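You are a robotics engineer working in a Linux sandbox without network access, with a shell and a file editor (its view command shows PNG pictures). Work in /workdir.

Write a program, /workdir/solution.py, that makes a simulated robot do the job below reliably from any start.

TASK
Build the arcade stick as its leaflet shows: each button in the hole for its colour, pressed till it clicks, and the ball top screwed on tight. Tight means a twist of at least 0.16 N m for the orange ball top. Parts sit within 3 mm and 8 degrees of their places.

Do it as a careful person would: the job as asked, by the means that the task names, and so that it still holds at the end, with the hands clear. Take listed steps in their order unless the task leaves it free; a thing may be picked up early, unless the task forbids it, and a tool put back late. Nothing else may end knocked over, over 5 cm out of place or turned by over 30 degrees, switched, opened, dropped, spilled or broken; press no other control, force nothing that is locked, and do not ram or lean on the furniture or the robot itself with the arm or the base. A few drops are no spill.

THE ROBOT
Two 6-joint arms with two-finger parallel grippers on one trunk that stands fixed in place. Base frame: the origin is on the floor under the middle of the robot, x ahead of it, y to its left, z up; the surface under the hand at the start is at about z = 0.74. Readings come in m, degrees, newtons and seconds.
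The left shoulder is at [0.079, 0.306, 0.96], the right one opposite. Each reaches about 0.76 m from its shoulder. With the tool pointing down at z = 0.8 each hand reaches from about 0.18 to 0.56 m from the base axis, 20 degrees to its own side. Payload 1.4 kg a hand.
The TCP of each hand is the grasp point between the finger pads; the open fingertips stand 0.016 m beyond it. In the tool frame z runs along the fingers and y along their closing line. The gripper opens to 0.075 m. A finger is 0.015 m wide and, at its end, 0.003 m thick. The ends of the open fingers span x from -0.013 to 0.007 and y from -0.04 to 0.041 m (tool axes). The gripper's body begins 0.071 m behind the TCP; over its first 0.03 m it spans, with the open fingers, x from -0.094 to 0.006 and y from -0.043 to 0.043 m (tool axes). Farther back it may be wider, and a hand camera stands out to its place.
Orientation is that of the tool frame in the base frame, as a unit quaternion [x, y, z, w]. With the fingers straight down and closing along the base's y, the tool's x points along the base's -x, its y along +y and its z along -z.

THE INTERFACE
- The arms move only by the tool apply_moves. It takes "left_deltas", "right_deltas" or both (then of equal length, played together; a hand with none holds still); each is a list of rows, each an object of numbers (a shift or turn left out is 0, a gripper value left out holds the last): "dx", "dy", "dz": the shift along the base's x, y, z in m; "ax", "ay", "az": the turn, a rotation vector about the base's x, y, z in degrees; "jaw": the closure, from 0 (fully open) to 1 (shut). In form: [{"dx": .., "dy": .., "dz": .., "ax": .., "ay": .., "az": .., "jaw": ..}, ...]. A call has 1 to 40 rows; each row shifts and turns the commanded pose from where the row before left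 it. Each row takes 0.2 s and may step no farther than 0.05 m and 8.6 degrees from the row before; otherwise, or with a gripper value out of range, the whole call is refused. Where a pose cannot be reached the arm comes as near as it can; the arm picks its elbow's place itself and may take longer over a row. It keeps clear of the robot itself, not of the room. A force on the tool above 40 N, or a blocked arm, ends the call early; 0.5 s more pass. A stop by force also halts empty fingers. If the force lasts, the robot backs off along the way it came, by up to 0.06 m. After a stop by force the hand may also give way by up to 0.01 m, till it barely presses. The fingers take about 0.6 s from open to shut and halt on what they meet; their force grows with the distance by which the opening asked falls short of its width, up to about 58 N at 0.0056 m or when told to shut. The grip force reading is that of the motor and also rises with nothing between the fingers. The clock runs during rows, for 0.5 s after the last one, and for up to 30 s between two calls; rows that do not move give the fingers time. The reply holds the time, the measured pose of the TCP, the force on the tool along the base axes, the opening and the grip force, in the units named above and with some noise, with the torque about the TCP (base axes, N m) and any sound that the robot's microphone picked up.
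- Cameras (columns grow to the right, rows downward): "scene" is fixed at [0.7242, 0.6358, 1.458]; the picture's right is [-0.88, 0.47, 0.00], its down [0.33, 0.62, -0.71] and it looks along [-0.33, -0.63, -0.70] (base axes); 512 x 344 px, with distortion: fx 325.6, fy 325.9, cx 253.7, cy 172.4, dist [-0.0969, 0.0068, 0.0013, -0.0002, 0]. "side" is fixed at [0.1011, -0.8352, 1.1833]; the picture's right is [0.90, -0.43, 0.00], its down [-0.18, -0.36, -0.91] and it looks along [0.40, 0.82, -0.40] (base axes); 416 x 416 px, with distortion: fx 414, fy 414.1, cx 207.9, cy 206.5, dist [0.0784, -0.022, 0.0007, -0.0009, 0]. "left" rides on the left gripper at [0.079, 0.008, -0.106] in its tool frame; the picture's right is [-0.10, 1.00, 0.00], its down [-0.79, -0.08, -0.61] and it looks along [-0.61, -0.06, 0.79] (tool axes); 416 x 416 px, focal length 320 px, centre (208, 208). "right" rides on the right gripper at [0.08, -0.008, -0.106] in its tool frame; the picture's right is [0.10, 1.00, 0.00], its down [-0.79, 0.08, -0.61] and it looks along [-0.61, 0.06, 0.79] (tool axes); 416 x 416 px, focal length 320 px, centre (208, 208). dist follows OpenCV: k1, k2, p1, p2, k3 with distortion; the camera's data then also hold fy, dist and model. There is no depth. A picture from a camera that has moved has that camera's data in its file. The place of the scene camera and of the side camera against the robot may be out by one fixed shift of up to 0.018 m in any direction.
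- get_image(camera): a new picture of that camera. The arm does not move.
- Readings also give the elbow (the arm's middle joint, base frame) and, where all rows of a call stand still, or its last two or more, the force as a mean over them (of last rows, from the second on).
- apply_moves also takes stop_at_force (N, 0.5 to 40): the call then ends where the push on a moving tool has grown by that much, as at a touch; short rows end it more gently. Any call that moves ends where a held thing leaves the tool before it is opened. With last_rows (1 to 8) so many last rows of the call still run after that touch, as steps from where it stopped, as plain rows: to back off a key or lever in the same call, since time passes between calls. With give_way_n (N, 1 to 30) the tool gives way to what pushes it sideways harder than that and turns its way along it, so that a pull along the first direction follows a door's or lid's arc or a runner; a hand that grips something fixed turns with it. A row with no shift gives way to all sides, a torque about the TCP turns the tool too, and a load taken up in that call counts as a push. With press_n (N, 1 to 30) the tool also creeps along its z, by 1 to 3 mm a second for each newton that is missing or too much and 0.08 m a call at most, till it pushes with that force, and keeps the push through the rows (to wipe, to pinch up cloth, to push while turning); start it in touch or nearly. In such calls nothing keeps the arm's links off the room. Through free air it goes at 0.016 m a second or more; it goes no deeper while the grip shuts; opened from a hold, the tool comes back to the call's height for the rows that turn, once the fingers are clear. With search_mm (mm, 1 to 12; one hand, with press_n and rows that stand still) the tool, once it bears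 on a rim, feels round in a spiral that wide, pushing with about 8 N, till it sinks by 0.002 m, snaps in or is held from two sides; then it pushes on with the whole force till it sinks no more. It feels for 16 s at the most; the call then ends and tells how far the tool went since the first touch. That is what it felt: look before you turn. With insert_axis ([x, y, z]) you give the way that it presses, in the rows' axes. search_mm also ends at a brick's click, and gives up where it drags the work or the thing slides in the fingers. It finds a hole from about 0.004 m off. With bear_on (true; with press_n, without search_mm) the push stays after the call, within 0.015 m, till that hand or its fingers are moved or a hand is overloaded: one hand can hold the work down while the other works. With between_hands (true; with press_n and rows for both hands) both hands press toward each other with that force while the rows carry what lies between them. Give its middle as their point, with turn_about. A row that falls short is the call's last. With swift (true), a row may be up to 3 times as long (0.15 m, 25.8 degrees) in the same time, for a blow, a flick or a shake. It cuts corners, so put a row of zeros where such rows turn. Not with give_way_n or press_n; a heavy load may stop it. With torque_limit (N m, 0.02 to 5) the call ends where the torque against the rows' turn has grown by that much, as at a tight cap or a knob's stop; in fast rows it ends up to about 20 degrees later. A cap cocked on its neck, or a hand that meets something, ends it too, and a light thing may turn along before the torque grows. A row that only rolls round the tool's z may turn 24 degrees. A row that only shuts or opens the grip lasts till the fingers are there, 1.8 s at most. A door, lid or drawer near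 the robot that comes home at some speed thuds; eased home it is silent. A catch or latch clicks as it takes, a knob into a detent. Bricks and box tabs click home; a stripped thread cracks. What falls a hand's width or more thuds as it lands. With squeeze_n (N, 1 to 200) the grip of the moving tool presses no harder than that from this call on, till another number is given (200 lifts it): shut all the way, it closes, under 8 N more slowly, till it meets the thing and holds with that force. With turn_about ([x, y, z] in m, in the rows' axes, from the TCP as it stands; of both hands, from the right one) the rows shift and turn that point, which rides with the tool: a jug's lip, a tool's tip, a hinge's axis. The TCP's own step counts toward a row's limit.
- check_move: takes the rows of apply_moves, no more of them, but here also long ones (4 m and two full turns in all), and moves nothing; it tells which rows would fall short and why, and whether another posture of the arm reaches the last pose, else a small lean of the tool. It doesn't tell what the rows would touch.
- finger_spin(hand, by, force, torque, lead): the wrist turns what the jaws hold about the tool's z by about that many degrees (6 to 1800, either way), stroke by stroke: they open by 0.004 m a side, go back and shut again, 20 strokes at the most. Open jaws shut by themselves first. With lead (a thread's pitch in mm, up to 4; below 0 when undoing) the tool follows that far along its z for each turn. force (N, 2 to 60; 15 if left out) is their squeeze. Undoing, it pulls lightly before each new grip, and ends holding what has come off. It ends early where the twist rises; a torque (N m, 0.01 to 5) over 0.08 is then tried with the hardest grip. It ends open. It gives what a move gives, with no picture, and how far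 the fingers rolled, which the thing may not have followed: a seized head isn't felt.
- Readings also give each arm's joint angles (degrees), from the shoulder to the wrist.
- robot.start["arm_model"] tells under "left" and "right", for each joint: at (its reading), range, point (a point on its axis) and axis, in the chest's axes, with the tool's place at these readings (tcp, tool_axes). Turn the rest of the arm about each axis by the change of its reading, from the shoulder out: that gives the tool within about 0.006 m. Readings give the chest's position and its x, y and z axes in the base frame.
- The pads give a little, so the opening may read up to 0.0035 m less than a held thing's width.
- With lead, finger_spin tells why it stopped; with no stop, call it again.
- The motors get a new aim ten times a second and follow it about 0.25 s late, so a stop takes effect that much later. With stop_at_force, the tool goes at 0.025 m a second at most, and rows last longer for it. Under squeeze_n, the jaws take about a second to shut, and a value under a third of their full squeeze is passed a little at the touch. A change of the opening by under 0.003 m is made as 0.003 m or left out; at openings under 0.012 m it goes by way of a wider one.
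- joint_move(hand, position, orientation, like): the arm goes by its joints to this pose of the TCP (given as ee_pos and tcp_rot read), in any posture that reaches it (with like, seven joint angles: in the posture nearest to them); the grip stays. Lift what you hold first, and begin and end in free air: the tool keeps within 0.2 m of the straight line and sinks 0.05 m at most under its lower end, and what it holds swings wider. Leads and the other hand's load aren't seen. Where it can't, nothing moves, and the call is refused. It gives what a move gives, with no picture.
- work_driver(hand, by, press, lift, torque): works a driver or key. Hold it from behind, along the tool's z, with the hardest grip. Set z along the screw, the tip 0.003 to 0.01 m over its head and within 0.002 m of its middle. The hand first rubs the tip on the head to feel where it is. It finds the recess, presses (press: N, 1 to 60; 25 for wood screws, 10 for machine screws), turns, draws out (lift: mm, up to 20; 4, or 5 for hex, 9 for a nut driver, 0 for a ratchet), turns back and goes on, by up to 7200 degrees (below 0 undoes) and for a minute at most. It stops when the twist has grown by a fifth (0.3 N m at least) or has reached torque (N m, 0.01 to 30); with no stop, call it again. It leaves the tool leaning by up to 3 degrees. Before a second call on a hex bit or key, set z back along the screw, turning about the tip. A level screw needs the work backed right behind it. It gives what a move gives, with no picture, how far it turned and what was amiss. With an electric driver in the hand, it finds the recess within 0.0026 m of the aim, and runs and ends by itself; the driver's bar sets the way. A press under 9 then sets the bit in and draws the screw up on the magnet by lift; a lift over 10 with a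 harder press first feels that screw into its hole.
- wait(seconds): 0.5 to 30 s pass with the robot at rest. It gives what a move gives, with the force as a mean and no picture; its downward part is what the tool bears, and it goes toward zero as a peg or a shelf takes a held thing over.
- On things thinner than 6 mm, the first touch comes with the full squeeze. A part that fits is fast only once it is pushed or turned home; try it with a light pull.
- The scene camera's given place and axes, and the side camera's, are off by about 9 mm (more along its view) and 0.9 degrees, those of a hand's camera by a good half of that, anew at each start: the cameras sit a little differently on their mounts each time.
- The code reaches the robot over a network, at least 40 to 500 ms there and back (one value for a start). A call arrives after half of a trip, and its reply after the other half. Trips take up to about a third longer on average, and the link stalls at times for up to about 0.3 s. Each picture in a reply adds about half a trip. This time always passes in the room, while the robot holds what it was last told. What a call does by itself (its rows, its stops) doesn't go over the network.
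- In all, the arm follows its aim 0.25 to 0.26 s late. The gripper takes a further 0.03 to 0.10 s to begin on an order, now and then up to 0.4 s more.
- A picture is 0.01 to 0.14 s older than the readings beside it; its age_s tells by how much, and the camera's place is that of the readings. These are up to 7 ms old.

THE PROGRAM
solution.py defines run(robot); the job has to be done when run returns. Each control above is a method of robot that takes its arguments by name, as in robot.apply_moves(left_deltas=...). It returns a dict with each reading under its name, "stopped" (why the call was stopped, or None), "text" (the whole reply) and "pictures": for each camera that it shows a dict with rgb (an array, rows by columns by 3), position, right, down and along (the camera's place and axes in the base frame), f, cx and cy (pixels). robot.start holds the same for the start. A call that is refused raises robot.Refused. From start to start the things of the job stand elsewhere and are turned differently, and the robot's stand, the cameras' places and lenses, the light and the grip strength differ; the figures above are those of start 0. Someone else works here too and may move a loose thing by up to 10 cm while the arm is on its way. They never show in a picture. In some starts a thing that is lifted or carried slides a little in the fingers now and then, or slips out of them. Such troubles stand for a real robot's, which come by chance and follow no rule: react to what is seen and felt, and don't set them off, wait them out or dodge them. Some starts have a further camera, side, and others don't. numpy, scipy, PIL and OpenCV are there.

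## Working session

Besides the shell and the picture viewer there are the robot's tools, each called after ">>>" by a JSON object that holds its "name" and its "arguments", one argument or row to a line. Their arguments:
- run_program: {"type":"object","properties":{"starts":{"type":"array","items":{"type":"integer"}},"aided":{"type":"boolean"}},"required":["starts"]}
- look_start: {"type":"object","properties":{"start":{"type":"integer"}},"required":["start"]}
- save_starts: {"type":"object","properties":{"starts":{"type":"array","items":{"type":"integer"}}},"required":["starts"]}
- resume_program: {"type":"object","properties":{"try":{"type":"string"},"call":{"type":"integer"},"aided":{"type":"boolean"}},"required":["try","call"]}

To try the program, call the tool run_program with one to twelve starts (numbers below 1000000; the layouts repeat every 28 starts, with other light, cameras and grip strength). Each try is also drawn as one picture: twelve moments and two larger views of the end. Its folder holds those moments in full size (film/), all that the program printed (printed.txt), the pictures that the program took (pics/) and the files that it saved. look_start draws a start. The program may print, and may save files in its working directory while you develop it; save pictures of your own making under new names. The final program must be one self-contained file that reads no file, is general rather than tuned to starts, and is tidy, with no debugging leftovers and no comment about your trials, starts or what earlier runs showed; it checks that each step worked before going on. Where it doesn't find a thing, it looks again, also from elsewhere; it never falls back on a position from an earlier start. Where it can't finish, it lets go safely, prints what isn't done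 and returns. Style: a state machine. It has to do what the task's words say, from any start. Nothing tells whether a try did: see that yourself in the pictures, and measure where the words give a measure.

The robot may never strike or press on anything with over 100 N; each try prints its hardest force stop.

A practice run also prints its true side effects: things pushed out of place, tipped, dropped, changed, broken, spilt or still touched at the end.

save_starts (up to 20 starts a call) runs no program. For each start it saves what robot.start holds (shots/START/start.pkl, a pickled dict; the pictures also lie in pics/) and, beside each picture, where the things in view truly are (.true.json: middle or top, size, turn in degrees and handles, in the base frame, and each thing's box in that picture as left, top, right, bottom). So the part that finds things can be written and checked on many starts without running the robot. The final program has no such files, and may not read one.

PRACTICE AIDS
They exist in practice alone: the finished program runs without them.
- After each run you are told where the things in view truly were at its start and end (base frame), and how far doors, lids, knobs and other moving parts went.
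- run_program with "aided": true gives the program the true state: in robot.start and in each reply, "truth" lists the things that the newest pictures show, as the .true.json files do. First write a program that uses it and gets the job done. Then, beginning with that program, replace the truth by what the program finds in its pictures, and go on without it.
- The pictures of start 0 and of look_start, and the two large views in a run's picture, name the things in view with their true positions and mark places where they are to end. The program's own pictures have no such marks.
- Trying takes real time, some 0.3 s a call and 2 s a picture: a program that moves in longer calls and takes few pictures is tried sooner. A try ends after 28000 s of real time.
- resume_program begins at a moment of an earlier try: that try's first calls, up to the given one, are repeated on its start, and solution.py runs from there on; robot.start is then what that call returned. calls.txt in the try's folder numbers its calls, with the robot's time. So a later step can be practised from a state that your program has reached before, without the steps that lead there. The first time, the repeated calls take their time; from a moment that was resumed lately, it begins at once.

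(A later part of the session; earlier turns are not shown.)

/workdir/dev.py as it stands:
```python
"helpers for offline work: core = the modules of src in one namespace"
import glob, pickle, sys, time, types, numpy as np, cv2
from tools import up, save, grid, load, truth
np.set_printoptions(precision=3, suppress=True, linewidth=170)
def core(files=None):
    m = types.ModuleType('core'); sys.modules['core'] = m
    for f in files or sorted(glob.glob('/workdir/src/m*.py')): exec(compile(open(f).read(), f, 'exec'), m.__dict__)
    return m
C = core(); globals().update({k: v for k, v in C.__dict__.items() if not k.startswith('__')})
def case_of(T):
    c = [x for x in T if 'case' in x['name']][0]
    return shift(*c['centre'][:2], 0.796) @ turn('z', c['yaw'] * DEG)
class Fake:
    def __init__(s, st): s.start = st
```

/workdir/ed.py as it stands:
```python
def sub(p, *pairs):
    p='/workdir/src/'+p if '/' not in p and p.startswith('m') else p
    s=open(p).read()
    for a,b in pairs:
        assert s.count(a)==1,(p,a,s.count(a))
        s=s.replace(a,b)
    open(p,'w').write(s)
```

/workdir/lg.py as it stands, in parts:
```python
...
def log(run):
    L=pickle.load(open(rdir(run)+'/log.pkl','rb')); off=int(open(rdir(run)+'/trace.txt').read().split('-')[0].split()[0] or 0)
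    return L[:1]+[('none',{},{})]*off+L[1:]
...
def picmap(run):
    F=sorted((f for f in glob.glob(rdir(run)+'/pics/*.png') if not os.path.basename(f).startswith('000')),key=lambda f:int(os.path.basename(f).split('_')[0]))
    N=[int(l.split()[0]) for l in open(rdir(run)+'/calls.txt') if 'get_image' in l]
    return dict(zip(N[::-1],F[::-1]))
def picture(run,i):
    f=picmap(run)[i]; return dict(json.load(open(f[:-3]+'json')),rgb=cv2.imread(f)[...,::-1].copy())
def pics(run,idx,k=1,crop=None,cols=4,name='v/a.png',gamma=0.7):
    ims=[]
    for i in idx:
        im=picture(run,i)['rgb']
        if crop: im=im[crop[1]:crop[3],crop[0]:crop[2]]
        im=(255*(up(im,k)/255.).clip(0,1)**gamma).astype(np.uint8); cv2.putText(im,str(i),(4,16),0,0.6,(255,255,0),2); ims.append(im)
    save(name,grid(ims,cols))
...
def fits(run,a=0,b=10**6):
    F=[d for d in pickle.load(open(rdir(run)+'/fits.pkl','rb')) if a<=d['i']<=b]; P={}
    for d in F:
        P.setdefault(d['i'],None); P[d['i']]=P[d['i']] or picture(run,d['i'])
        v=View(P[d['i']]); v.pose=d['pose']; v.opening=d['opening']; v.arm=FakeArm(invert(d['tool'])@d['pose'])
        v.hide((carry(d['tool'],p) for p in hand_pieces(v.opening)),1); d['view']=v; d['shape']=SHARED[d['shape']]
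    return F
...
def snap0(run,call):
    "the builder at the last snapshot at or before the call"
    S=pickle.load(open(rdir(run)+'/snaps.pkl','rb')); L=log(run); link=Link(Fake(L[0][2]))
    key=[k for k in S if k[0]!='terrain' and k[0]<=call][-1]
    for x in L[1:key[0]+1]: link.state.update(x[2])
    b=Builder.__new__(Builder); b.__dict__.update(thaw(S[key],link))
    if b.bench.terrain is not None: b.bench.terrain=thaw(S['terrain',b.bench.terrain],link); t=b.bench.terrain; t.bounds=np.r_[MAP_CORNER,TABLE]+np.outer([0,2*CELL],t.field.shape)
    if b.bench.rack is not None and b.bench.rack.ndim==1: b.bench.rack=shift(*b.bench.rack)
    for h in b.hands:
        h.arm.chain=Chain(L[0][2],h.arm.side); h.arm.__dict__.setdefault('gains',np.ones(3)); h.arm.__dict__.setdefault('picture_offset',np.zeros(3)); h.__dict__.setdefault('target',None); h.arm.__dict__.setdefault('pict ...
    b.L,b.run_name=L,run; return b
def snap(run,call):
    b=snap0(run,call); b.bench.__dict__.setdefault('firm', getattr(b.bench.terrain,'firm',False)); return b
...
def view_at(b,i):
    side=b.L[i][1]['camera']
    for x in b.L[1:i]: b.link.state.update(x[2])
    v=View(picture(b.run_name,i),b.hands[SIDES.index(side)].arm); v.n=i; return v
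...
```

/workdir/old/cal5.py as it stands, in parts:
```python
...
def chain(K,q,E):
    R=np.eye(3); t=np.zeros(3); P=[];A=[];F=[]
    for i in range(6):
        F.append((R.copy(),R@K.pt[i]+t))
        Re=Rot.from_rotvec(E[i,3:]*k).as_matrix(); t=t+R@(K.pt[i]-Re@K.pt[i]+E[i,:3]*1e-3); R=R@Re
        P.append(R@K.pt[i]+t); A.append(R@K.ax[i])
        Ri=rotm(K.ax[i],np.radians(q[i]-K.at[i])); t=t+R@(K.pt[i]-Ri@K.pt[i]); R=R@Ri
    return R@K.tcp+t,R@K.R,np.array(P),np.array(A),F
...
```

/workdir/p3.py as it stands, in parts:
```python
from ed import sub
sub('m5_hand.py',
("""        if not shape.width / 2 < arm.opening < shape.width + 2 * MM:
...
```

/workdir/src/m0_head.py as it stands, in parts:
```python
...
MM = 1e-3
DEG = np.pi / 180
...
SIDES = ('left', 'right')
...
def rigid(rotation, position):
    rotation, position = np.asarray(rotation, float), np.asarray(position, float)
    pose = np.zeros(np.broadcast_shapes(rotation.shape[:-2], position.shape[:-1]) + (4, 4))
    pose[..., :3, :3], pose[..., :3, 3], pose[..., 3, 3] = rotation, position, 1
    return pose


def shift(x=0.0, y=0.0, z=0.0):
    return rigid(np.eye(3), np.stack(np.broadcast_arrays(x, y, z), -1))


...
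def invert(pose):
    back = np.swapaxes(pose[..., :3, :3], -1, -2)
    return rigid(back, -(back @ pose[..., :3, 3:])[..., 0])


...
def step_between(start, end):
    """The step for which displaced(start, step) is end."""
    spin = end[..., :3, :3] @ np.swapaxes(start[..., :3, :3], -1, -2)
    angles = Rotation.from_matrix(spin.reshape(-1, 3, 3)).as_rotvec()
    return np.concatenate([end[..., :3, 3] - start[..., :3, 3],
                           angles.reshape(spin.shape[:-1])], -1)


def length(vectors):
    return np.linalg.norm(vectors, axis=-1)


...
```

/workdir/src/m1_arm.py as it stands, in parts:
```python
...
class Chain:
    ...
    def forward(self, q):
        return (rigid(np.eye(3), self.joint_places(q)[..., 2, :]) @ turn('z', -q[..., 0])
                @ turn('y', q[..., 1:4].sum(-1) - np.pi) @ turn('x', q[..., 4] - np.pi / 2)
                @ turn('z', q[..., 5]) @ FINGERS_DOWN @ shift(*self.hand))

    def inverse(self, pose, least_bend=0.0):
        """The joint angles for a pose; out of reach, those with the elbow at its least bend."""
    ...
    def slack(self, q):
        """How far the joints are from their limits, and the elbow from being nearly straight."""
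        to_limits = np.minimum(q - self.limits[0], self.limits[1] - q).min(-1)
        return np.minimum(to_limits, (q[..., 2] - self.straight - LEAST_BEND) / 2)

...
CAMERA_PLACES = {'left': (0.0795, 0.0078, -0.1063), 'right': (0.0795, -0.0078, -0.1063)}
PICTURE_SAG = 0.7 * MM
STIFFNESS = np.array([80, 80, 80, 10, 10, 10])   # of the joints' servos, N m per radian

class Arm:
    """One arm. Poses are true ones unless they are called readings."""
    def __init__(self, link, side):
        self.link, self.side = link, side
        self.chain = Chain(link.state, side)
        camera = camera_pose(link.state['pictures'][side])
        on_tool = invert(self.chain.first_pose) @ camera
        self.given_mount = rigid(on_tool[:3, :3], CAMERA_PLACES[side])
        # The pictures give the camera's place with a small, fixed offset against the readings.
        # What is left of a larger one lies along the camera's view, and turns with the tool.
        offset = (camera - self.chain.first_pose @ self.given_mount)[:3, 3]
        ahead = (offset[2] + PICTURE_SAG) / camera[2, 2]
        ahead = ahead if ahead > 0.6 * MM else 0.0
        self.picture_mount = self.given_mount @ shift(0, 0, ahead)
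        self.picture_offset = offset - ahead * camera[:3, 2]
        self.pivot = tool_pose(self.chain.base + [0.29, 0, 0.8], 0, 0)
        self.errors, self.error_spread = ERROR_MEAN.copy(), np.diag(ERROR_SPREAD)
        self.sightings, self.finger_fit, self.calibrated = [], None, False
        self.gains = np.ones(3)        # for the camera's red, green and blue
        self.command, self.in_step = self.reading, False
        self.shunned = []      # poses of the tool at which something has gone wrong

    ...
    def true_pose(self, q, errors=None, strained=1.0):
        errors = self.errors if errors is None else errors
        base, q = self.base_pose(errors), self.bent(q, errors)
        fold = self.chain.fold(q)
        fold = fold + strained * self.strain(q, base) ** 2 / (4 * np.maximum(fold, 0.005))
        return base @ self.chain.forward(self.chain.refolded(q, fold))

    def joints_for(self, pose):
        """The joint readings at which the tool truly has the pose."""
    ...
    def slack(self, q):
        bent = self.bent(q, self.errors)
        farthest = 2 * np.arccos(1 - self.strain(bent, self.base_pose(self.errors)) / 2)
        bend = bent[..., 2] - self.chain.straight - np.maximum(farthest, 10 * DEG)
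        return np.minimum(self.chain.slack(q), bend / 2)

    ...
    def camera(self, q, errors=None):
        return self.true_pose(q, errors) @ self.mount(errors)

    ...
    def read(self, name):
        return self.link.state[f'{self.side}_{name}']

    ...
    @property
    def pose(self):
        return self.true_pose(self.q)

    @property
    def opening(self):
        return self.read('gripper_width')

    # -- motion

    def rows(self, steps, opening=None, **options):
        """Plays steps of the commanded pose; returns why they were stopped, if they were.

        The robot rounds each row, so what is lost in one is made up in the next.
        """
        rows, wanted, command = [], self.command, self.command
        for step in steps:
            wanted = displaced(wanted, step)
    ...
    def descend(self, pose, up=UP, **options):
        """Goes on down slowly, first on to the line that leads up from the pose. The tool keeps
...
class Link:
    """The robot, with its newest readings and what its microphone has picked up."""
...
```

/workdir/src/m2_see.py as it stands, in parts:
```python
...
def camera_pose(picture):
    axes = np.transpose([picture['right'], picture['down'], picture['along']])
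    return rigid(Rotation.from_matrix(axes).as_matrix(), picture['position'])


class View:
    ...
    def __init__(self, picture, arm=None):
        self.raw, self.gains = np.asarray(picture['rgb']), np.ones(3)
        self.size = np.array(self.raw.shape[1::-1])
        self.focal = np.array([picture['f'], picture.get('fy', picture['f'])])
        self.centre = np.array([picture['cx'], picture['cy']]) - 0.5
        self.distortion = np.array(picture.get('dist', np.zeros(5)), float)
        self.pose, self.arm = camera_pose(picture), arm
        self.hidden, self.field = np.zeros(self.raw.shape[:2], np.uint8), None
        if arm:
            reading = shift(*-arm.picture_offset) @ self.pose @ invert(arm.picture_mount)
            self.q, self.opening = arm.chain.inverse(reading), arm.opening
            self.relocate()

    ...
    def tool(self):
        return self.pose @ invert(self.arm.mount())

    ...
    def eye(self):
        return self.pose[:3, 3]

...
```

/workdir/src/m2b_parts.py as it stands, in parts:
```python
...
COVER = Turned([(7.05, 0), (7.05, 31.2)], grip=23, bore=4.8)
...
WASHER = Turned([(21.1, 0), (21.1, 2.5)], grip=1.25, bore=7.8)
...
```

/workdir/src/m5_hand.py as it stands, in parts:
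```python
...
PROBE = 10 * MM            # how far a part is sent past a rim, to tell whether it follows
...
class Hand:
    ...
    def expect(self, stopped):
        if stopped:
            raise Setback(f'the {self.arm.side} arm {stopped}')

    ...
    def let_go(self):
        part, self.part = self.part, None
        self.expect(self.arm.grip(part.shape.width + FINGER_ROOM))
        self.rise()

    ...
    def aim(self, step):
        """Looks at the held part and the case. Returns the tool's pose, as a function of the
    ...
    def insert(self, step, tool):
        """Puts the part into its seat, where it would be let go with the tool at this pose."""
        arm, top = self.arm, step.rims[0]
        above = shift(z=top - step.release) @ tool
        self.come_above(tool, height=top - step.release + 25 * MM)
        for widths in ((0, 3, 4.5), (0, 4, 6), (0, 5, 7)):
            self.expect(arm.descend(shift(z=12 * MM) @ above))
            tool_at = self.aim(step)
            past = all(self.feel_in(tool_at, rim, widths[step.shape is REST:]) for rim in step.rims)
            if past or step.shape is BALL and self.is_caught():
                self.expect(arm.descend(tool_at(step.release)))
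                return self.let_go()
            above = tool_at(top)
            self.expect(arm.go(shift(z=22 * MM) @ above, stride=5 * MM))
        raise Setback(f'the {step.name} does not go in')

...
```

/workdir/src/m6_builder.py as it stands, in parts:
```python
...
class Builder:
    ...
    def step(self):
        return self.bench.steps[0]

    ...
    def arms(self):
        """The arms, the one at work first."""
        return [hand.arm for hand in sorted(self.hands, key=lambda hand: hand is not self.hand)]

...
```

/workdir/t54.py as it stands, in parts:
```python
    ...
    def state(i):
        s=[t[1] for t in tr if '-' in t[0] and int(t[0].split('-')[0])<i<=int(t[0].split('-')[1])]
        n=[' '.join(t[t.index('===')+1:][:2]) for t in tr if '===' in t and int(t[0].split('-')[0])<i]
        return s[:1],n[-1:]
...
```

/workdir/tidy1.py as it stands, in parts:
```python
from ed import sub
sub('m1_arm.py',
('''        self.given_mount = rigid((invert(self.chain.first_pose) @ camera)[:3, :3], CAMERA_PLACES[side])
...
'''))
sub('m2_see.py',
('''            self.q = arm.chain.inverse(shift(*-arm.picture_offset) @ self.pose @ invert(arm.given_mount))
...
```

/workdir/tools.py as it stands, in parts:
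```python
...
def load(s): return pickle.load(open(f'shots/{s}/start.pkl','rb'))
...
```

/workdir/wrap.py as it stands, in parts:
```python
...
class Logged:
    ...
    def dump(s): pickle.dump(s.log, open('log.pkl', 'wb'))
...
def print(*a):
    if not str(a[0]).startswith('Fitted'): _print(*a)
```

```bash
cd /workdir && cat > t155.py <<'E'
from lg import *
run='075_start313'
b=snap(run,421); hand=b.hands[0]; arm=hand.arm; step=b.step
F=fits(run,421,507)
np.set_printoptions(suppress=True,precision=1)
for i in (425,433,441,452,460,468):
    v=view_at(b,i); held=max((d for d in F if d['i']==i and d['shape'] is WASHER),key=lambda d:d['score'])
    hand.look=lambda v=v: v
    tool_at=hand.aim(step)
    t=tool_at(COVER.height-PROBE)
    q=arm.joints_for(t)
    print(i,'view.tool',v.tool[:3,3]*1e3,'arm.pose',arm.pose[:3,3]*1e3,'target',t[:3,3]*1e3,'back',arm.true_pose(q)[:3,3]*1e3,'slack',np.degrees(arm.slack(q)),'q',np.degrees(q),'reading step',step_between(arm.reading,arm.chain.forward(q))*[1e3,1e3,1e3,57,57,57])
E
python3 t155.py
```

```text
425 view.tool [482.6 -35.3 850.7] arm.pose [478.5 -35.5 850.3] target [484.4 -34.2 828.2] back [484.4 -34.2 828.2] slack 8.252254309619838 q [  45.9   61.3   48.7   65.1   99.6 -109.7] reading step [  5.8   1.1 -22.1   0.   -0.8   0.1]
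433 view.tool [488.8 -32.9 851.6] arm.pose [485.1 -33.  851.6] target [485.4 -33.5 828.3] back [485.4 -33.5 828.3] slack 8.271623974448877 q [  45.8   61.2   48.9   64.8   99.9 -109.7] reading step [  0.2  -0.6 -23.3   0.1   0.    0. ]
441 view.tool [489.7 -33.5 851.1] arm.pose [485.5 -33.9 851.7] target [485.5 -33.4 828.1] back [485.5 -33.4 828.1] slack 8.266589086461552 q [  45.8   61.1   49.    64.7   99.7 -109.7] reading step [ -0.2   0.4 -23.7  -0.1   0.2   0.1]
452 view.tool [482.7 -37.9 848.1] arm.pose [481.4 -35.5 847.6] target [481.4 -37.6 828.9] back [481.4 -37.6 828.8] slack 7.519580633814636 q [ 31.4  61.9  47.7  66.   79.3 110.5] reading step [ -0.2  -2.2 -18.7  -0.2  -0.   -0.1]
460 view.tool [482.3 -39.7 850.8] arm.pose [480.3 -38.5 850.9] target [481.7 -37.  828.7] back [481.7 -37.  828.7] slack 7.741193630046508 q [ 31.4  62.   47.5  66.2  79.5 110.3] reading step [  1.2   1.4 -22.2   0.4  -0.    0. ]
468 view.tool [482.2 -38.9 849.8] arm.pose [480.8 -36.5 850. ] target [481.8 -37.5 828.8] back [481.8 -37.4 828.8] slack 7.770570285387993 q [ 31.4  62.1  47.3  66.3  79.5 110.2] reading step [  0.8  -1.  -21.2  -0.2   0.1  -0. ]
```

```bash
cd /workdir && cat > t156.py <<'E'
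from lg import *
np.set_printoptions(suppress=True,precision=2,linewidth=200)
run=sys.argv[1]
L=log(run); link=Link(Fake(L[0][2])); 
b=snap(run,421)
print([k for k in L[433][2].keys()])
for arm in [h.arm for h in b.hands]:
    side=arm.side
    print(side,'offset',arm.picture_offset*1e3,'mount',arm.given_mount[:3,3]*1e3,arm.picture_mount[:3,3]*1e3)
    b.link.state.update(L[0][2]); rows=[]
    for i in range(1,len(L)):
        n,k,r=L[i]; b.link.state.update(r)
        if n=='get_image' and k['camera']==side:
            cam=camera_pose(picture(run,i)); R=arm.reading
            d=(cam-R@arm.given_mount)[:3,3]
            rot=step_between(R@arm.given_mount,cam)[3:]/DEG
            rows.append((d,R[:3,:3],rot,i))
    A=np.vstack([np.c_[np.eye(3),R] for d,R,_,_ in rows]); y=np.concatenate([d for d,_,_,_ in rows])
    x=np.linalg.lstsq(A,y,rcond=None)[0]; print(' base',x[:3]*1e3,'tool',x[3:]*1e3,'cam',arm.given_mount[:3,:3].T@x[3:]*1e3,'rms',np.sqrt(((A@x-y)**2).mean())*1e3, 'rot rms',np.sqrt(np.mean([r[2]**2 for r in rows],0)))
    for d,R,rot,i in rows[::8]: print('   ',i,d*1e3,R.T@d*1e3,rot)
E
python3 t156.py 075_start313
```

```text
['stopped', 'text', 'taken', 'truth', 'pictures']
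left offset [-2.21  0.57 -0.7 ] mount [  79.5    7.8 -106.3] [  78.81    7.73 -105.41]
 base [-0.16  0.29 -0.58] tool [1.56 0.09 1.2 ] cam [-0.06 -1.97 -0.01] rms 0.3659407106670125 rot rms [0.08 0.08 0.08]
    5 [-0.24 -1.79 -1.13] [1.34 0.52 1.57] [-0.09  0.14  0.05]
    21 [-1.65 -0.89 -2.04] [1.91 0.75 1.87] [-0.02  0.1   0.1 ]
    88 [ 0.05  0.14 -1.1 ] [0.76 0.24 0.77] [-0.28 -0.08  0.04]
    133 [-0.55  0.93 -2.95] [2.45 0.62 1.86] [-0.01  0.01  0.17]
    412 [ 0.42 -1.42 -0.92] [ 1.29 -0.17  1.17] [-0.02  0.06  0.06]
    460 [ 0.39 -0.31 -1.73] [-0.13 -0.42  1.74] [0.07 0.19 0.02]
    502 [-0.85  1.18 -2.49] [2.22 0.41 1.8 ] [-0.03  0.08  0.06]
    609 [-0.5  -0.89 -2.14] [1.48 0.5  1.78] [-0.04  0.1   0.02]
right offset [ 1.   -0.06 -0.72] mount [  79.5   -7.8 -106.3] [  79.5   -7.8 -106.3]
 base [ 0.76 -0.34 -0.41] tool [0.05 0.07 0.21] cam [ 0.08 -0.16  0.14] rms 0.29955280254537775 rot rms [0.06 0.08 0.06]
    34 [ 1.03 -0.15 -0.76] [-0.18  1.05  0.73] [-0.09  0.03  0.04]
    50 [ 1.07 -0.16 -0.54] [-0.71  0.76  0.6 ] [-0.14  0.04  0.02]
    69 [ 0.83  0.69 -0.1 ] [-0.14  1.03  0.3 ] [-0.11 -0.04  0.1 ]
    104 [ 0.65 -0.69 -0.51] [-0.49 -0.47  0.84] [ 0.06 -0.03  0.12]
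    159 [ 1.71 -0.96 -0.64] [ 0.75 -1.8   0.67] [ 0.01  0.04 -0.08]
    187 [ 0.69 -0.05 -0.62] [-0.64  0.06  0.67] [-0.03 -0.05  0.01]
    223 [1.13 0.23 0.26] [-0.86 -0.79  0.17] [-0.01  0.03  0.2 ]
    255 [ 0.57 -0.39 -1.  ] [-0.58 -0.28  1.04] [ 0.01  0.1  -0.01]
    287 [ 0.77 -0.81 -0.66] [-0.64 -0.4   1.05] [-0.02  0.02  0.02]
    315 [ 0.53 -0.27 -0.69] [-0.45 -0.34  0.72] [-0.07  0.03  0.06]
    351 [ 0.66 -0.27 -0.76] [-0.26 -0.65  0.78] [-0.03 -0.05  0.03]
    391 [ 0.47 -0.37 -0.59] [ 0.07 -0.61  0.57] [-0.03  0.15  0.07]
    537 [ 0.57  0.35 -0.58] [ 0.13 -0.61  0.63] [-0.08  0.14  0.06]
```

```bash
cd /workdir && cat > t157.py <<'E'
from lg import *
np.set_printoptions(suppress=True,precision=2,linewidth=200)
out=[]
for d in sorted(glob.glob('runs/0[5-7]*_start*')):
    run=os.path.basename(d)
    if not os.path.exists(d+'/log.pkl'): continue
    try: L=log(run)
    except Exception as e: continue
    if L[1][0]=='none' or len(L)<200: continue
    link=Link(Fake(L[0][2])); arms={s:Arm(link,s) for s in SIDES}; S={s:[] for s in SIDES}
    pm=picmap(run)
    for i in range(1,len(L)):
        n,k,r=L[i]; link.state.update(r)
        if n=='get_image' and k['camera'] in SIDES and i in pm:
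            arm=arms[k['camera']]; cam=camera_pose(json.load(open(pm[i][:-3]+'json')))
            S[arm.side].append((cam,arm.reading,i))
    for s in SIDES: out.append((run,s,arms[s].given_mount,arms[s].picture_mount,arms[s].picture_offset,S[s],camera_pose(L[0][2]['pictures'][s]),arms[s].chain.first_pose))
pickle.dump(out,open('t157.pkl','wb')); print(len(out))
E
OMP_NUM_THREADS=1 timeout 550 python3 t157.py
cat > t158.py <<'E'
from lg import *
np.set_printoptions(suppress=True,precision=2,linewidth=200)
R=[]
for run,s,gm,pm,po,S,c0,f0 in pickle.load(open('t157.pkl','rb')):
    if len(S)<15: continue
    cam=np.array([x[0] for x in S]); rd=np.array([x[1] for x in S])
    old=(shift(*-po)@cam@invert(pm)-rd)[:,:3,3]*1e3
    tool=cam@invert(gm); gap=(tool-rd)[:,:3,3]*1e3
    A=np.concatenate([np.broadcast_to(np.eye(3),(len(S),3,3)),tool[:,:3,:3]],2)
    x=np.linalg.lstsq(A.reshape(-1,6),gap.ravel(),rcond=None)[0]; new=gap-A@x
    R.append((np.sqrt((old**2).sum(1).mean()),length(old).max(),np.sqrt((new**2).sum(1).mean()),length(new).max(),run,s,x,gm[:3,:3].T@x[3:]))
R.sort(key=lambda r:-r[0])
for r in R[:25]: print('%.2f %.2f | %.2f %.2f'%r[:4],*r[4:])
a=np.array([r[:4] for r in R]); print(len(R),np.percentile(a,[50,90,99],axis=0))
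print('tool offset pct',np.percentile([length(r[6][3:]) for r in R],[50,75,90,95,99]))
print('base offset',np.mean([r[6][:3] for r in R],0),np.std([r[6][:3] for r in R],0))
E
python3 t158.py
```

```text
172
2.47 4.38 | 0.68 2.11 075_start313 left [-0.24  0.2  -0.56  1.49  0.24  1.19] [ 0.1  -1.92  0.02]
0.90 3.52 | 0.79 3.20 051_start241 left [ 0.33  0.29 -0.68  0.12 -0.02  0.08] [-0.04 -0.14 -0.01]
0.87 3.19 | 0.57 2.27 069_start296 right [ 1.39  0.37 -1.    0.04 -0.04 -0.08] [-0.04  0.01 -0.09]
0.87 1.96 | 0.75 2.33 050_start222 left [ 0.24  0.35 -0.77 -1.76 -0.34  2.07] [-0.17  0.14  2.73]
0.78 1.64 | 0.62 1.72 052_start253 right [ 0.29  0.87 -0.7  -0.04 -0.11 -0.1 ] [-0.11  0.09 -0.06]
0.77 2.09 | 0.46 1.56 050_start217 left [-0.39 -0.4  -0.63 -0.14  0.09 -0.02] [0.1  0.12 0.07]
0.76 2.03 | 0.60 2.16 069_start296 left [-0.36  0.24 -0.9   0.07 -0.09 -0.08] [-0.1 -0.  -0.1]
0.74 1.64 | 0.49 1.45 051_start222 left [ 0.14  0.23 -0.8  -1.84 -0.32  2.03] [-0.15  0.24  2.74]
0.74 4.23 | 0.71 4.18 051_start236 left [-0.22  0.34 -0.96 -0.85 -0.02  0.56] [0.06 0.33 0.97]
0.73 2.46 | 0.58 2.49 069_start294 left [ 0.17  0.46 -0.74 -0.05 -0.11 -0.02] [-0.1   0.06  0.02]
0.73 1.83 | 0.42 1.21 069_start293 left [-0.14 -0.18 -0.6   0.1  -0.25 -0.04] [-0.26 -0.03 -0.07]
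0.73 1.86 | 0.53 1.62 050_start215 right [ 0.43  1.33 -1.04 -0.12 -0.15 -0.16] [-0.16  0.18 -0.06]
0.72 2.42 | 0.59 2.10 052_start256 right [-0.36 -1.17 -0.85 -0.01  0.08 -0.  ] [0.07 0.02 0.01]
0.72 2.42 | 0.60 2.10 052_start248 left [-0.14  0.42 -0.69  0.02 -0.09  0.09] [-0.09 -0.06  0.07]
0.72 4.13 | 0.68 4.35 069_start291 right [ 0.42  1.2  -0.91 -0.   -0.13 -0.03] [-0.13  0.01 -0.03]
0.72 2.17 | 0.67 1.91 052_start253 left [-0.2  -0.19 -0.79  0.   -0.02 -0.33] [-0.02  0.2  -0.26]
0.71 2.26 | 0.64 2.56 070_start300 left [ 0.26 -0.13 -0.38  0.04  0.02  0.16] [ 0.02 -0.13  0.1 ]
0.71 1.38 | 0.53 1.01 050_start211 right [-0.88 -0.61 -0.96  0.25  0.21  0.05] [ 0.24 -0.21 -0.1 ]
0.71 1.60 | 0.56 1.57 075_start313 right [ 0.67 -0.42 -0.37 -0.04  0.18  0.26] [ 0.17 -0.11  0.23]
0.71 1.79 | 0.68 1.74 070_start303 left [-0.18 -0.3  -0.72 -0.1  -0.16  0.03] [-0.15  0.07  0.09]
0.70 2.34 | 0.61 2.33 060_start271 right [-0.85  0.69 -0.74  0.04 -0.04  0.03] [-0.03 -0.05 -0.  ]
0.70 2.03 | 0.63 1.72 069_start295 right [ 0.43  0.97 -1.19 -0.18 -0.17 -0.45] [-0.19  0.41 -0.25]
0.70 1.56 | 0.49 1.21 069_start289 left [ 0.22 -0.16 -0.52  0.02 -0.05  0.05] [-0.05 -0.05  0.03]
0.70 2.20 | 0.55 1.86 051_start244 left [ 0.15 -0.43 -0.56 -0.06  0.06  0.07] [ 0.07 -0.    0.09]
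0.69 1.40 | 0.54 1.13 069_start292 right [ 0.38  1.09 -1.08 -0.01  0.16 -0.23] [ 0.15  0.16 -0.16]
172 [[0.58 1.64 0.52 1.58]
 [0.71 2.34 0.6  2.21]
 [0.88 4.16 0.72 3.49]]
tool offset pct [0.15 0.2  0.31 0.34 4.31]
base offset [-0.03  0.01 -0.72] [0.6  0.58 0.15]
```

```bash
cd /workdir && python3 - <<'E'
from lg import *
run='074_start313'
pm=picmap(run); idx=[i for i in sorted(pm) if 476<=i<=540]; print(idx)
pics(run,idx[:20],cols=5)
E
```

```text
[478, 480, 482, 484, 486, 488, 490, 492, 497, 499, 501, 503, 505, 507, 509, 514, 516, 518, 520, 522, 524, 530, 538]
```

View /workdir/v/a.png

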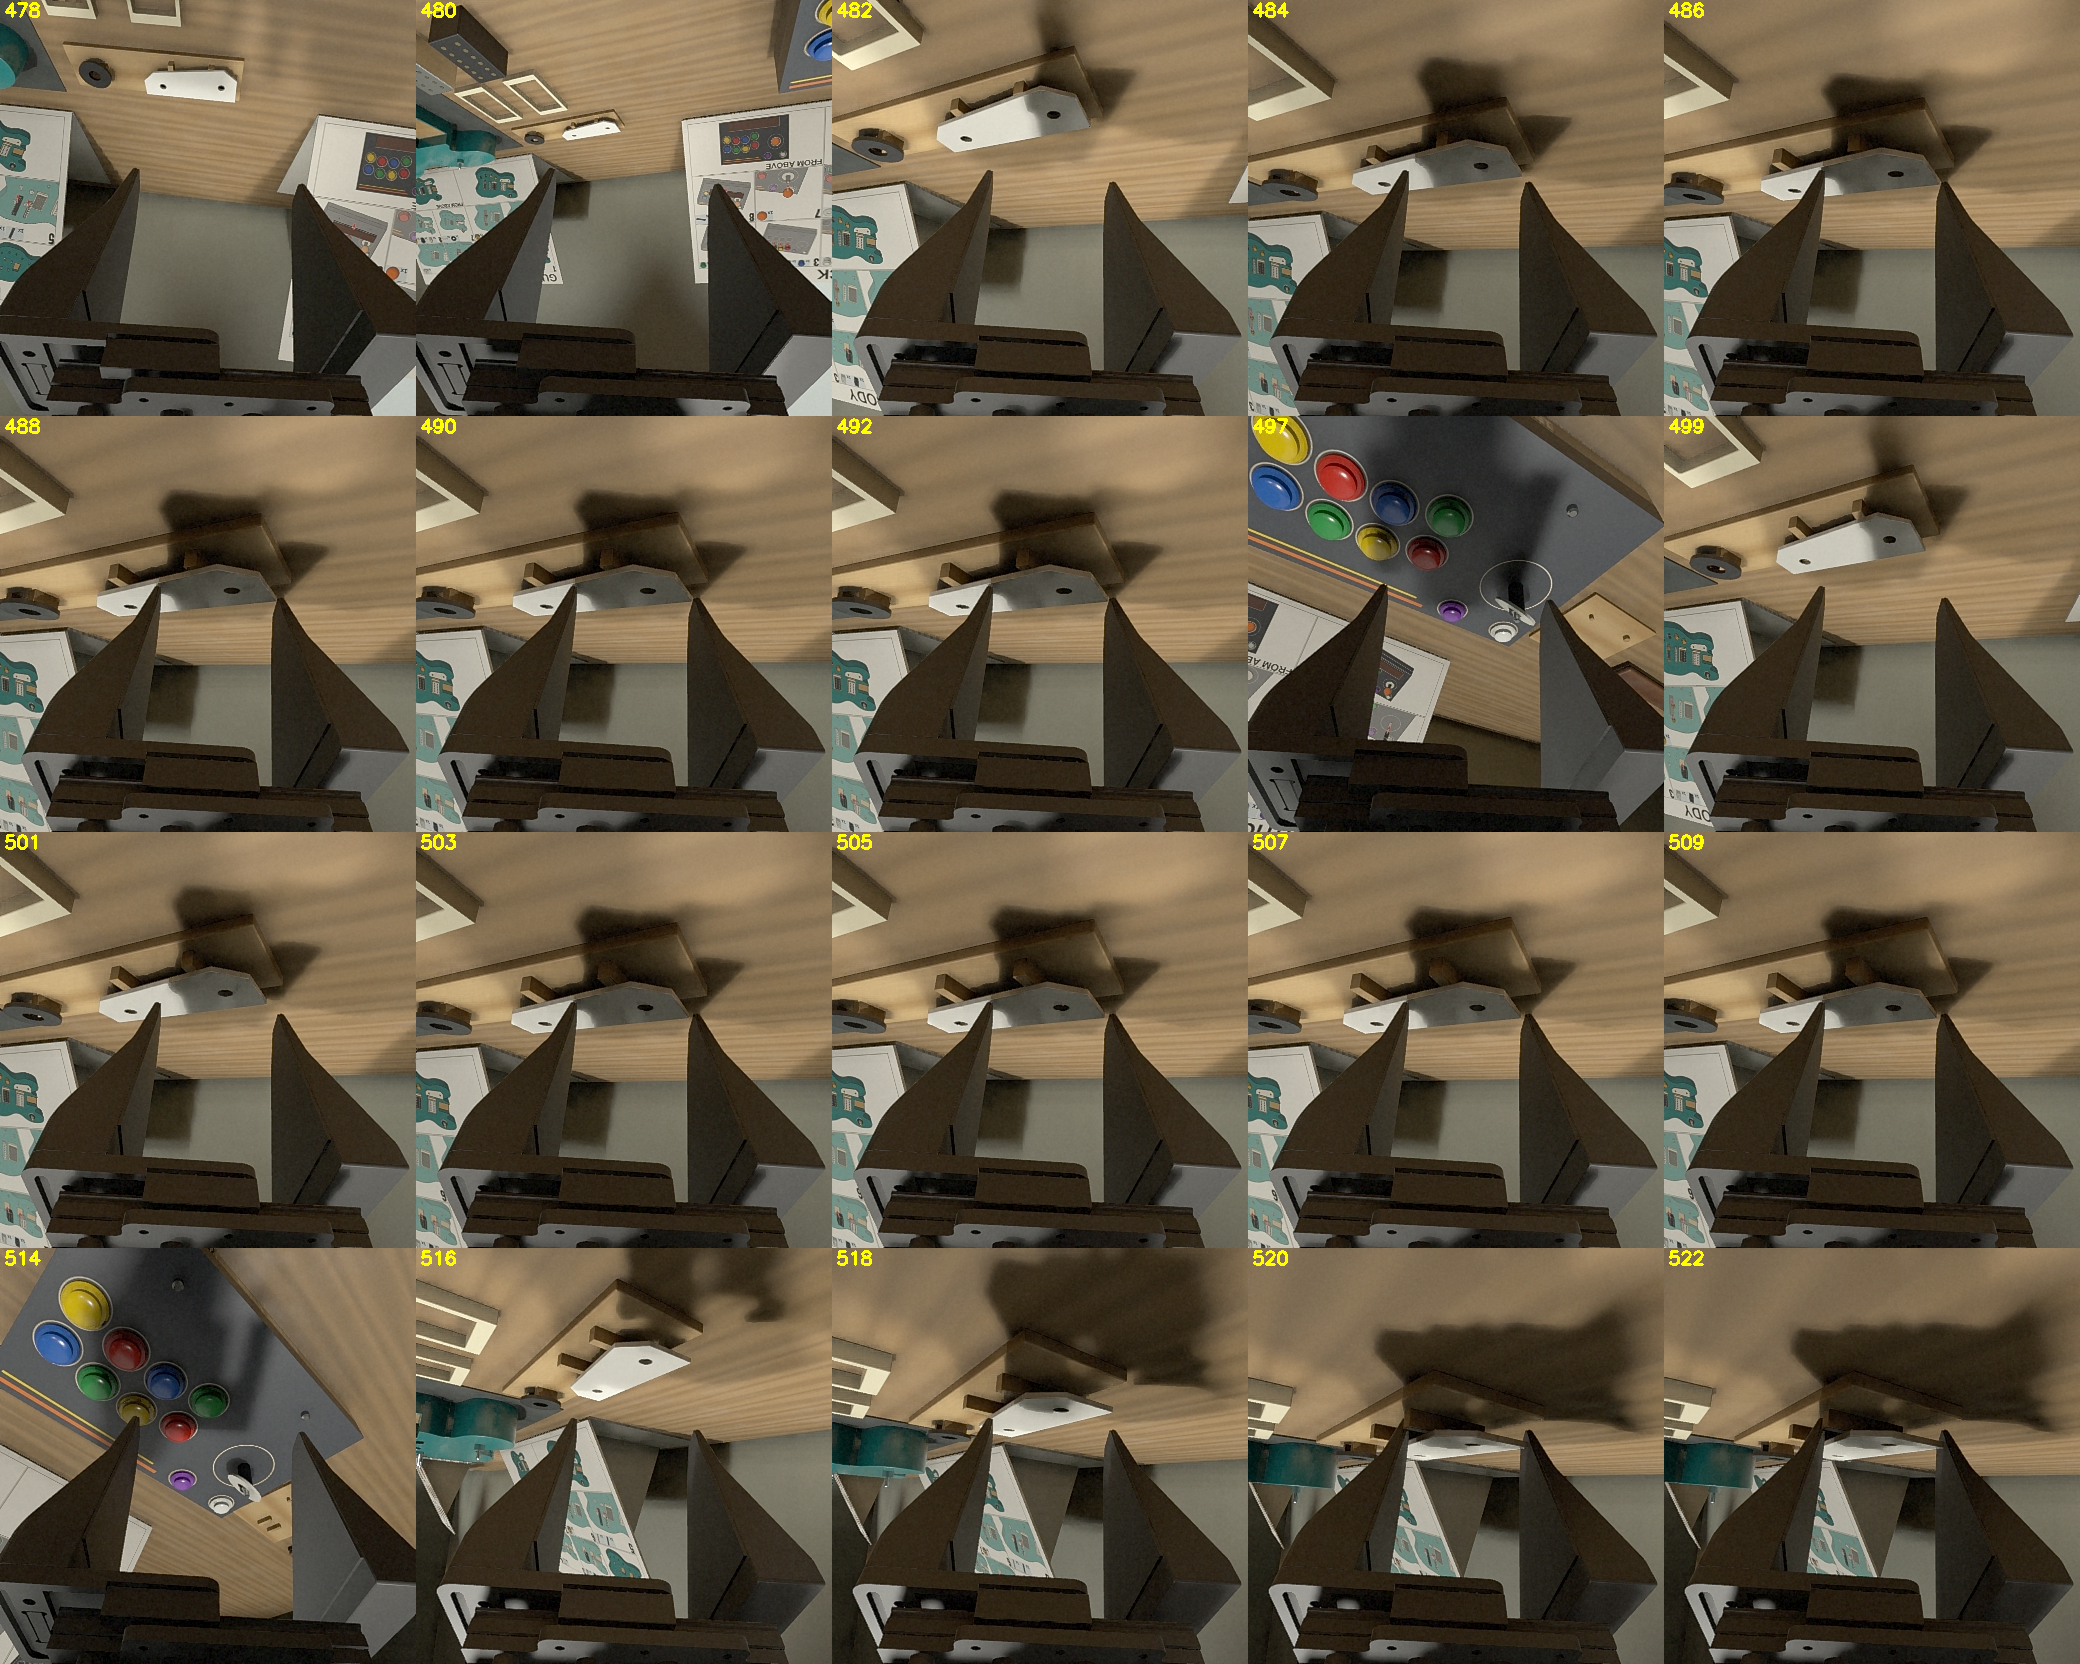

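```bash
cd /workdir && cp -r src old/src_ctx18a && python3 - <<'E'
from ed import sub
sub('m1_arm.py',
("PICTURE_SAG = 0.7 * MM\n",""),
("""        camera = camera_pose(link.state['pictures'][side])
        on_tool = invert(self.chain.first_pose) @ camera
        self.given_mount = rigid(on_tool[:3, :3], CAMERA_PLACES[side])
        # The pictures give the camera's place with a small, fixed offset against the readings.
        # What is left of a larger one lies along the camera's view, and turns with the tool.
        offset = (camera - self.chain.first_pose @ self.given_mount)[:3, 3]
        ahead = (offset[2] + PICTURE_SAG) / camera[2, 2]
        ahead = ahead if ahead > 0.6 * MM else 0.0
        self.picture_mount = self.given_mount @ shift(0, 0, ahead)
        self.picture_offset = offset - ahead * camera[:3, 2]
""","""        on_tool = invert(self.chain.first_pose) @ camera_pose(link.state['pictures'][side])
        self.given_mount = rigid(on_tool[:3, :3], CAMERA_PLACES[side])
        self.offset_equations = 0.1 * np.eye(6, 7)
"""),
("""    # -- motion
""","""    def joints_with(self, camera):
        \"\"\"The joint readings that go with the camera's pose as a new picture gives it. Its place
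        has two small offsets against the readings, which are learnt from all pictures so far:
        one in the base's axes, and one that turns with the tool.\"\"\"
        tool = camera @ invert(self.given_mount)
        levers = np.c_[np.eye(3), tool[:3, :3]]
        self.offset_equations += levers.T @ np.c_[levers, (tool - self.reading)[:3, 3]]
        offsets = np.linalg.solve(self.offset_equations[:, :6], self.offset_equations[:, 6])
        return self.chain.inverse(shift(*-levers @ offsets) @ tool)

    # -- motion
"""))
sub('m2_see.py',
("""            reading = shift(*-arm.picture_offset) @ self.pose @ invert(arm.picture_mount)
            self.q, self.opening = arm.chain.inverse(reading), arm.opening
""","""            self.q, self.opening = arm.joints_with(self.pose), arm.opening
"""))
sub('m5_hand.py',
("""                self.expect(arm.descend(tool_at(step.release)))
                return self.let_go()
""","""                self.expect(arm.descend(tool_at(step.release)))
                if arm.pose[2, 3] < tool_at(step.release + PROBE)[2, 3]:
                    return self.let_go()
"""))
E
grep -n "View(" src/m*.py; cat dev.py | head -30; cat wrap.py | head -90
```

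```text
src/m5_hand.py:41:        return View(reply['pictures'][self.arm.side], self.arm)
src/m6_builder.py:104:        fixed = [View(self.link.call('get_image', camera=name)['pictures'][name])
"helpers for offline work: core = the modules of src in one namespace"
import glob, pickle, sys, time, types, numpy as np, cv2
from tools import up, save, grid, load, truth
np.set_printoptions(precision=3, suppress=True, linewidth=170)
def core(files=None):
    m = types.ModuleType('core'); sys.modules['core'] = m
    for f in files or sorted(glob.glob('/workdir/src/m*.py')): exec(compile(open(f).read(), f, 'exec'), m.__dict__)
    return m
C = core(); globals().update({k: v for k, v in C.__dict__.items() if not k.startswith('__')})
def case_of(T):
    c = [x for x in T if 'case' in x['name']][0]
    return shift(*c['centre'][:2], 0.796) @ turn('z', c['yaw'] * DEG)
class Fake:
    def __init__(s, st): s.start = st

import pickle, time, traceback, io, os
np.set_printoptions(precision=2, suppress=True, linewidth=170)
mm = lambda d: (np.array(d) * 1e3).round(1)
class Logged:
    def __init__(s, robot): s.r = robot; s.start = robot.start; s.Refused = robot.Refused; s.log = [('start', None, robot.start)]; s.off = 0
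    def __getattr__(s, n):
        def f(**k):
            try: r = getattr(s.r, n)(**k)
            except s.Refused as e: s.log.append((n, k, {'text': 'REFUSED ' + str(e)})); raise
            s.log.append((n, k, dict(r, pictures={c: {a: b for a, b in p.items() if a != 'rgb'} for c, p in r.get('pictures', {}).items()}))); return r
        return f
    def n(s): return len(s.log) - 1 + s.off
    def dump(s): pickle.dump(s.log, open('log.pkl', 'wb'))
def name_of(t):
    n = t['name']
    return n.replace('small ', '').replace('arcade ', '') if 'button' in n else next((k for k in ('shaft cover', 'dust washer', 'ball top', 'palm rest') if k in n), None)
SHARED = STEPS + [BIG_BUTTON, SMALL_BUTTON, COVER, WASHER, BALL, REST, BIG_BUTTON.head, SMALL_BUTTON.head, BOARD]
class Pk(pickle.Pickler):
    def persistent_id(s, o):
        if isinstance(o, Link): return 'link'
        if isinstance(o, type) and o.__module__ == Link.__module__: return o.__name__
        if isinstance(o, (Step, Shape)): return next(k for k, x in enumerate(SHARED) if x is o)
class Up(pickle.Unpickler):
    def persistent_load(s, k): return s.link if k == 'link' else globals()[k] if isinstance(k, str) else SHARED[k]
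def freeze(o): f = io.BytesIO(); Pk(f).dump(o); return f.getvalue()
def thaw(b, link): u = Up(io.BytesIO(b)); u.link = link; return u.load()
FITS, TRACE, SNAPS = [], [], {}
def note(*a): TRACE.append('%d %s' % (ROBOT.n(), ' '.join(map(str, a))))
_look = Hand.look
def look(s): v = _look(s); v.n = ROBOT.n(); return v
Hand.look = look
_fit_part = fit_part
def fit_part(view, shape, guess, draws=30, blur=np.zeros((6, 0))):
    f = _fit_part(view, shape, guess, draws, blur)
    if STATE not in ('take_stock',): FITS.append(dict(i=getattr(view, 'n', 0), side=view.arm.side, state=STATE, pose=view.pose, tool=view.tool, opening=view.opening, shape=next(k for k, x in enumerate(SHARED) if x is shape), guess=(guess.pose, guess.doubt), blur=blur, draws=draws, fit=f.pose, doubt=f.doubt, seen=f.seen, score=f.score, surprise=f.surprise))
    return f
STATE = ''
_has = has_colour
def has_colour(view, points, colour, bg):
    r = _has(view, points, colour, bg)
    inside = cv2.fillConvexPoly(0 * view.hidden, cv2.convexHull(np.int32(view.project(points))), 1); around = cv2.dilate(inside, np.ones((25, 25))) - inside
    inside, around = (view.rgb[mask > view.hidden] for mask in (inside, around))
    if len(inside) and len(around): logs = np.log(np.median(inside, 0) + 8); note('   colour', colour, r, (logs[::2] - logs[1]).round(2), '%.2f' % (logs.mean() - np.log(np.percentile(around, 30) + 8)))
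    return r
_follow = Arm.follow
def follow(s, path, **k):
    r = _follow(s, path, **k)
    if r and 'torque_limit' in k:
        T = ROBOT.get_image(camera='scene').get('truth') or []
        note('   stop', r[:60], [(t['yaw'], t['foot_top_z'][0]) for t in T if 'ball' in t['name'] or 'case' in t['name']]); YAWS.append([t['yaw'] for t in T if 'ball' in t['name']])
    return r
Arm.follow = follow; YAWS = []
def traced(name):
    f = getattr(Builder, name)
    def g(s):
        global STATE
        STATE = name; n0, t0, k0 = ROBOT.n(), time.time(), len(FITS)
        if name in ('choose', 'secure', 'recover', 'bring', 'plan') or name == 'take_stock':
            d = dict(s.__dict__, views=[]); tr = s.bench.terrain
            if tr is not None:
                if not hasattr(tr, 'key'): tr.key = len(SNAPS); SNAPS['terrain', tr.key] = freeze(tr)
                s.bench.terrain = tr.key
            SNAPS[n0, name] = freeze(d); s.bench.terrain = tr
        out = ''
        try: return f(s)
        except Exception as e: out = 'SETBACK ' + str(e)[:150]; raise
        finally:
            if name == 'plan' and s.transfer and not out: out = '%s cost %.1f lean %.0f %s' % (s.transfer.arm.side, s.transfer.cost, 180 - tilt_of(s.transfer.take) / DEG, 'direct' if s.transfer.spot is None else 'spot')
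            if name == 'choose' and s.bench.steps: out = '=== ' + s.step.name + ' ' + out
            if ROBOT.n() > n0 or out: TRACE.append('%d-%d %s %.0fs %s %s' % (n0, ROBOT.n(), name, time.time() - t0, ' '.join('%.2f/%.1f' % (x['score'], x['surprise']) for x in FITS[k0:][-6:]), out))
    setattr(Builder, name, g)
for n in 'look_around find_case calibrate take_stock hunt clear_way choose study plan make_room pick hand_over put_aside bring inspect secure press screw tick_off recover reassess search finish'.split(): traced(n)
def verdict(b):
    T = b.link.call('get_image', camera='scene').get('truth')
    if not T: return 'no truth'
    if 'side' in ROBOT.start['pictures']: T = T + b.link.call('get_image', camera='side')['truth']
    c = next(t for t in T if 'case' in t['name']); case = shift(*c['centre'][:2], 0.796) @ turn('z', c['yaw'] * DEG); bad = []; worst = 0
    for st in STEPS:
        want = st.seat(case)[:3, 3] + st.shape.height / 2 * UP
        L = [(length(t['centre'] - want), t['tilt']) for t in T if name_of(t) == st.name]
        d, tilt = min(L, default=(9, 0))
        if d > 0.0032 or min(tilt, 180 - tilt) > 6: bad.append('%s %.0f/%d' % (st.name, d * 1e3, tilt))
        else: worst = max(worst, d)
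    return 'off: %s; worst of the rest %.1f' % (bad[:4], worst * 1e3)
def run(robot):
    global ROBOT
    R = ROBOT = Logged(robot); t0 = time.time(); b = None
    try:
        b = main(R)
```

```bash
cd /workdir && python3 - <<'E'
import re
s=open('lg.py').read()
s=s.replace("h.arm.__dict__.setdefault('picture_offset',np.zeros(3)); ","h.arm.__dict__.setdefault('offset_equations',0.1*np.eye(6,7)); ").replace("; h.arm.__dict__.setdefault('picture_mount',h.arm.given_mount)","")
open('lg.py','w').write(s)
E
cat > t159.py <<'E'
from lg import *
np.set_printoptions(suppress=True,precision=2,linewidth=200)
R=[];early=[]
for run,s,gm,pm,po,S,c0,f0 in pickle.load(open('t157.pkl','rb')):
    if len(S)<25: continue
    cam=np.array([x[0] for x in S]); rd=np.array([x[1] for x in S])
    tool=cam@invert(gm); gap=(tool-rd)[:,:3,3]*1e3
    A=np.concatenate([np.broadcast_to(np.eye(3),(len(S),3,3)),tool[:,:3,:3]],2)
    x=np.linalg.lstsq(A.reshape(-1,6),gap.ravel(),rcond=None)[0]
    E=0.1*np.eye(6,7); on=[]
    for a,g in zip(A,gap):
        E+=a.T@np.c_[a,g]; on.append(a@np.linalg.solve(E[:,:6],E[:,6]))
    d=length(np.array(on)-A@x); old=length((cam@invert(gm)-shift(*-po)@cam@invert(pm))[:,:3,3]*1e3-A@x)
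    R.append((d[:22].mean(),d[22:].mean(),d[22:].max(),old[:22].mean(),old[22:].mean(),old[22:].max()))
print(np.percentile(R,[50,90,99,100],axis=0))
E
python3 t159.py
```

```text
[[0.18 0.05 0.15 0.25 0.25 0.36]
 [0.24 0.07 0.22 0.42 0.43 0.57]
 [0.29 0.1  0.31 0.63 0.61 1.06]
 [0.32 0.11 0.36 1.71 2.42 4.11]]
```

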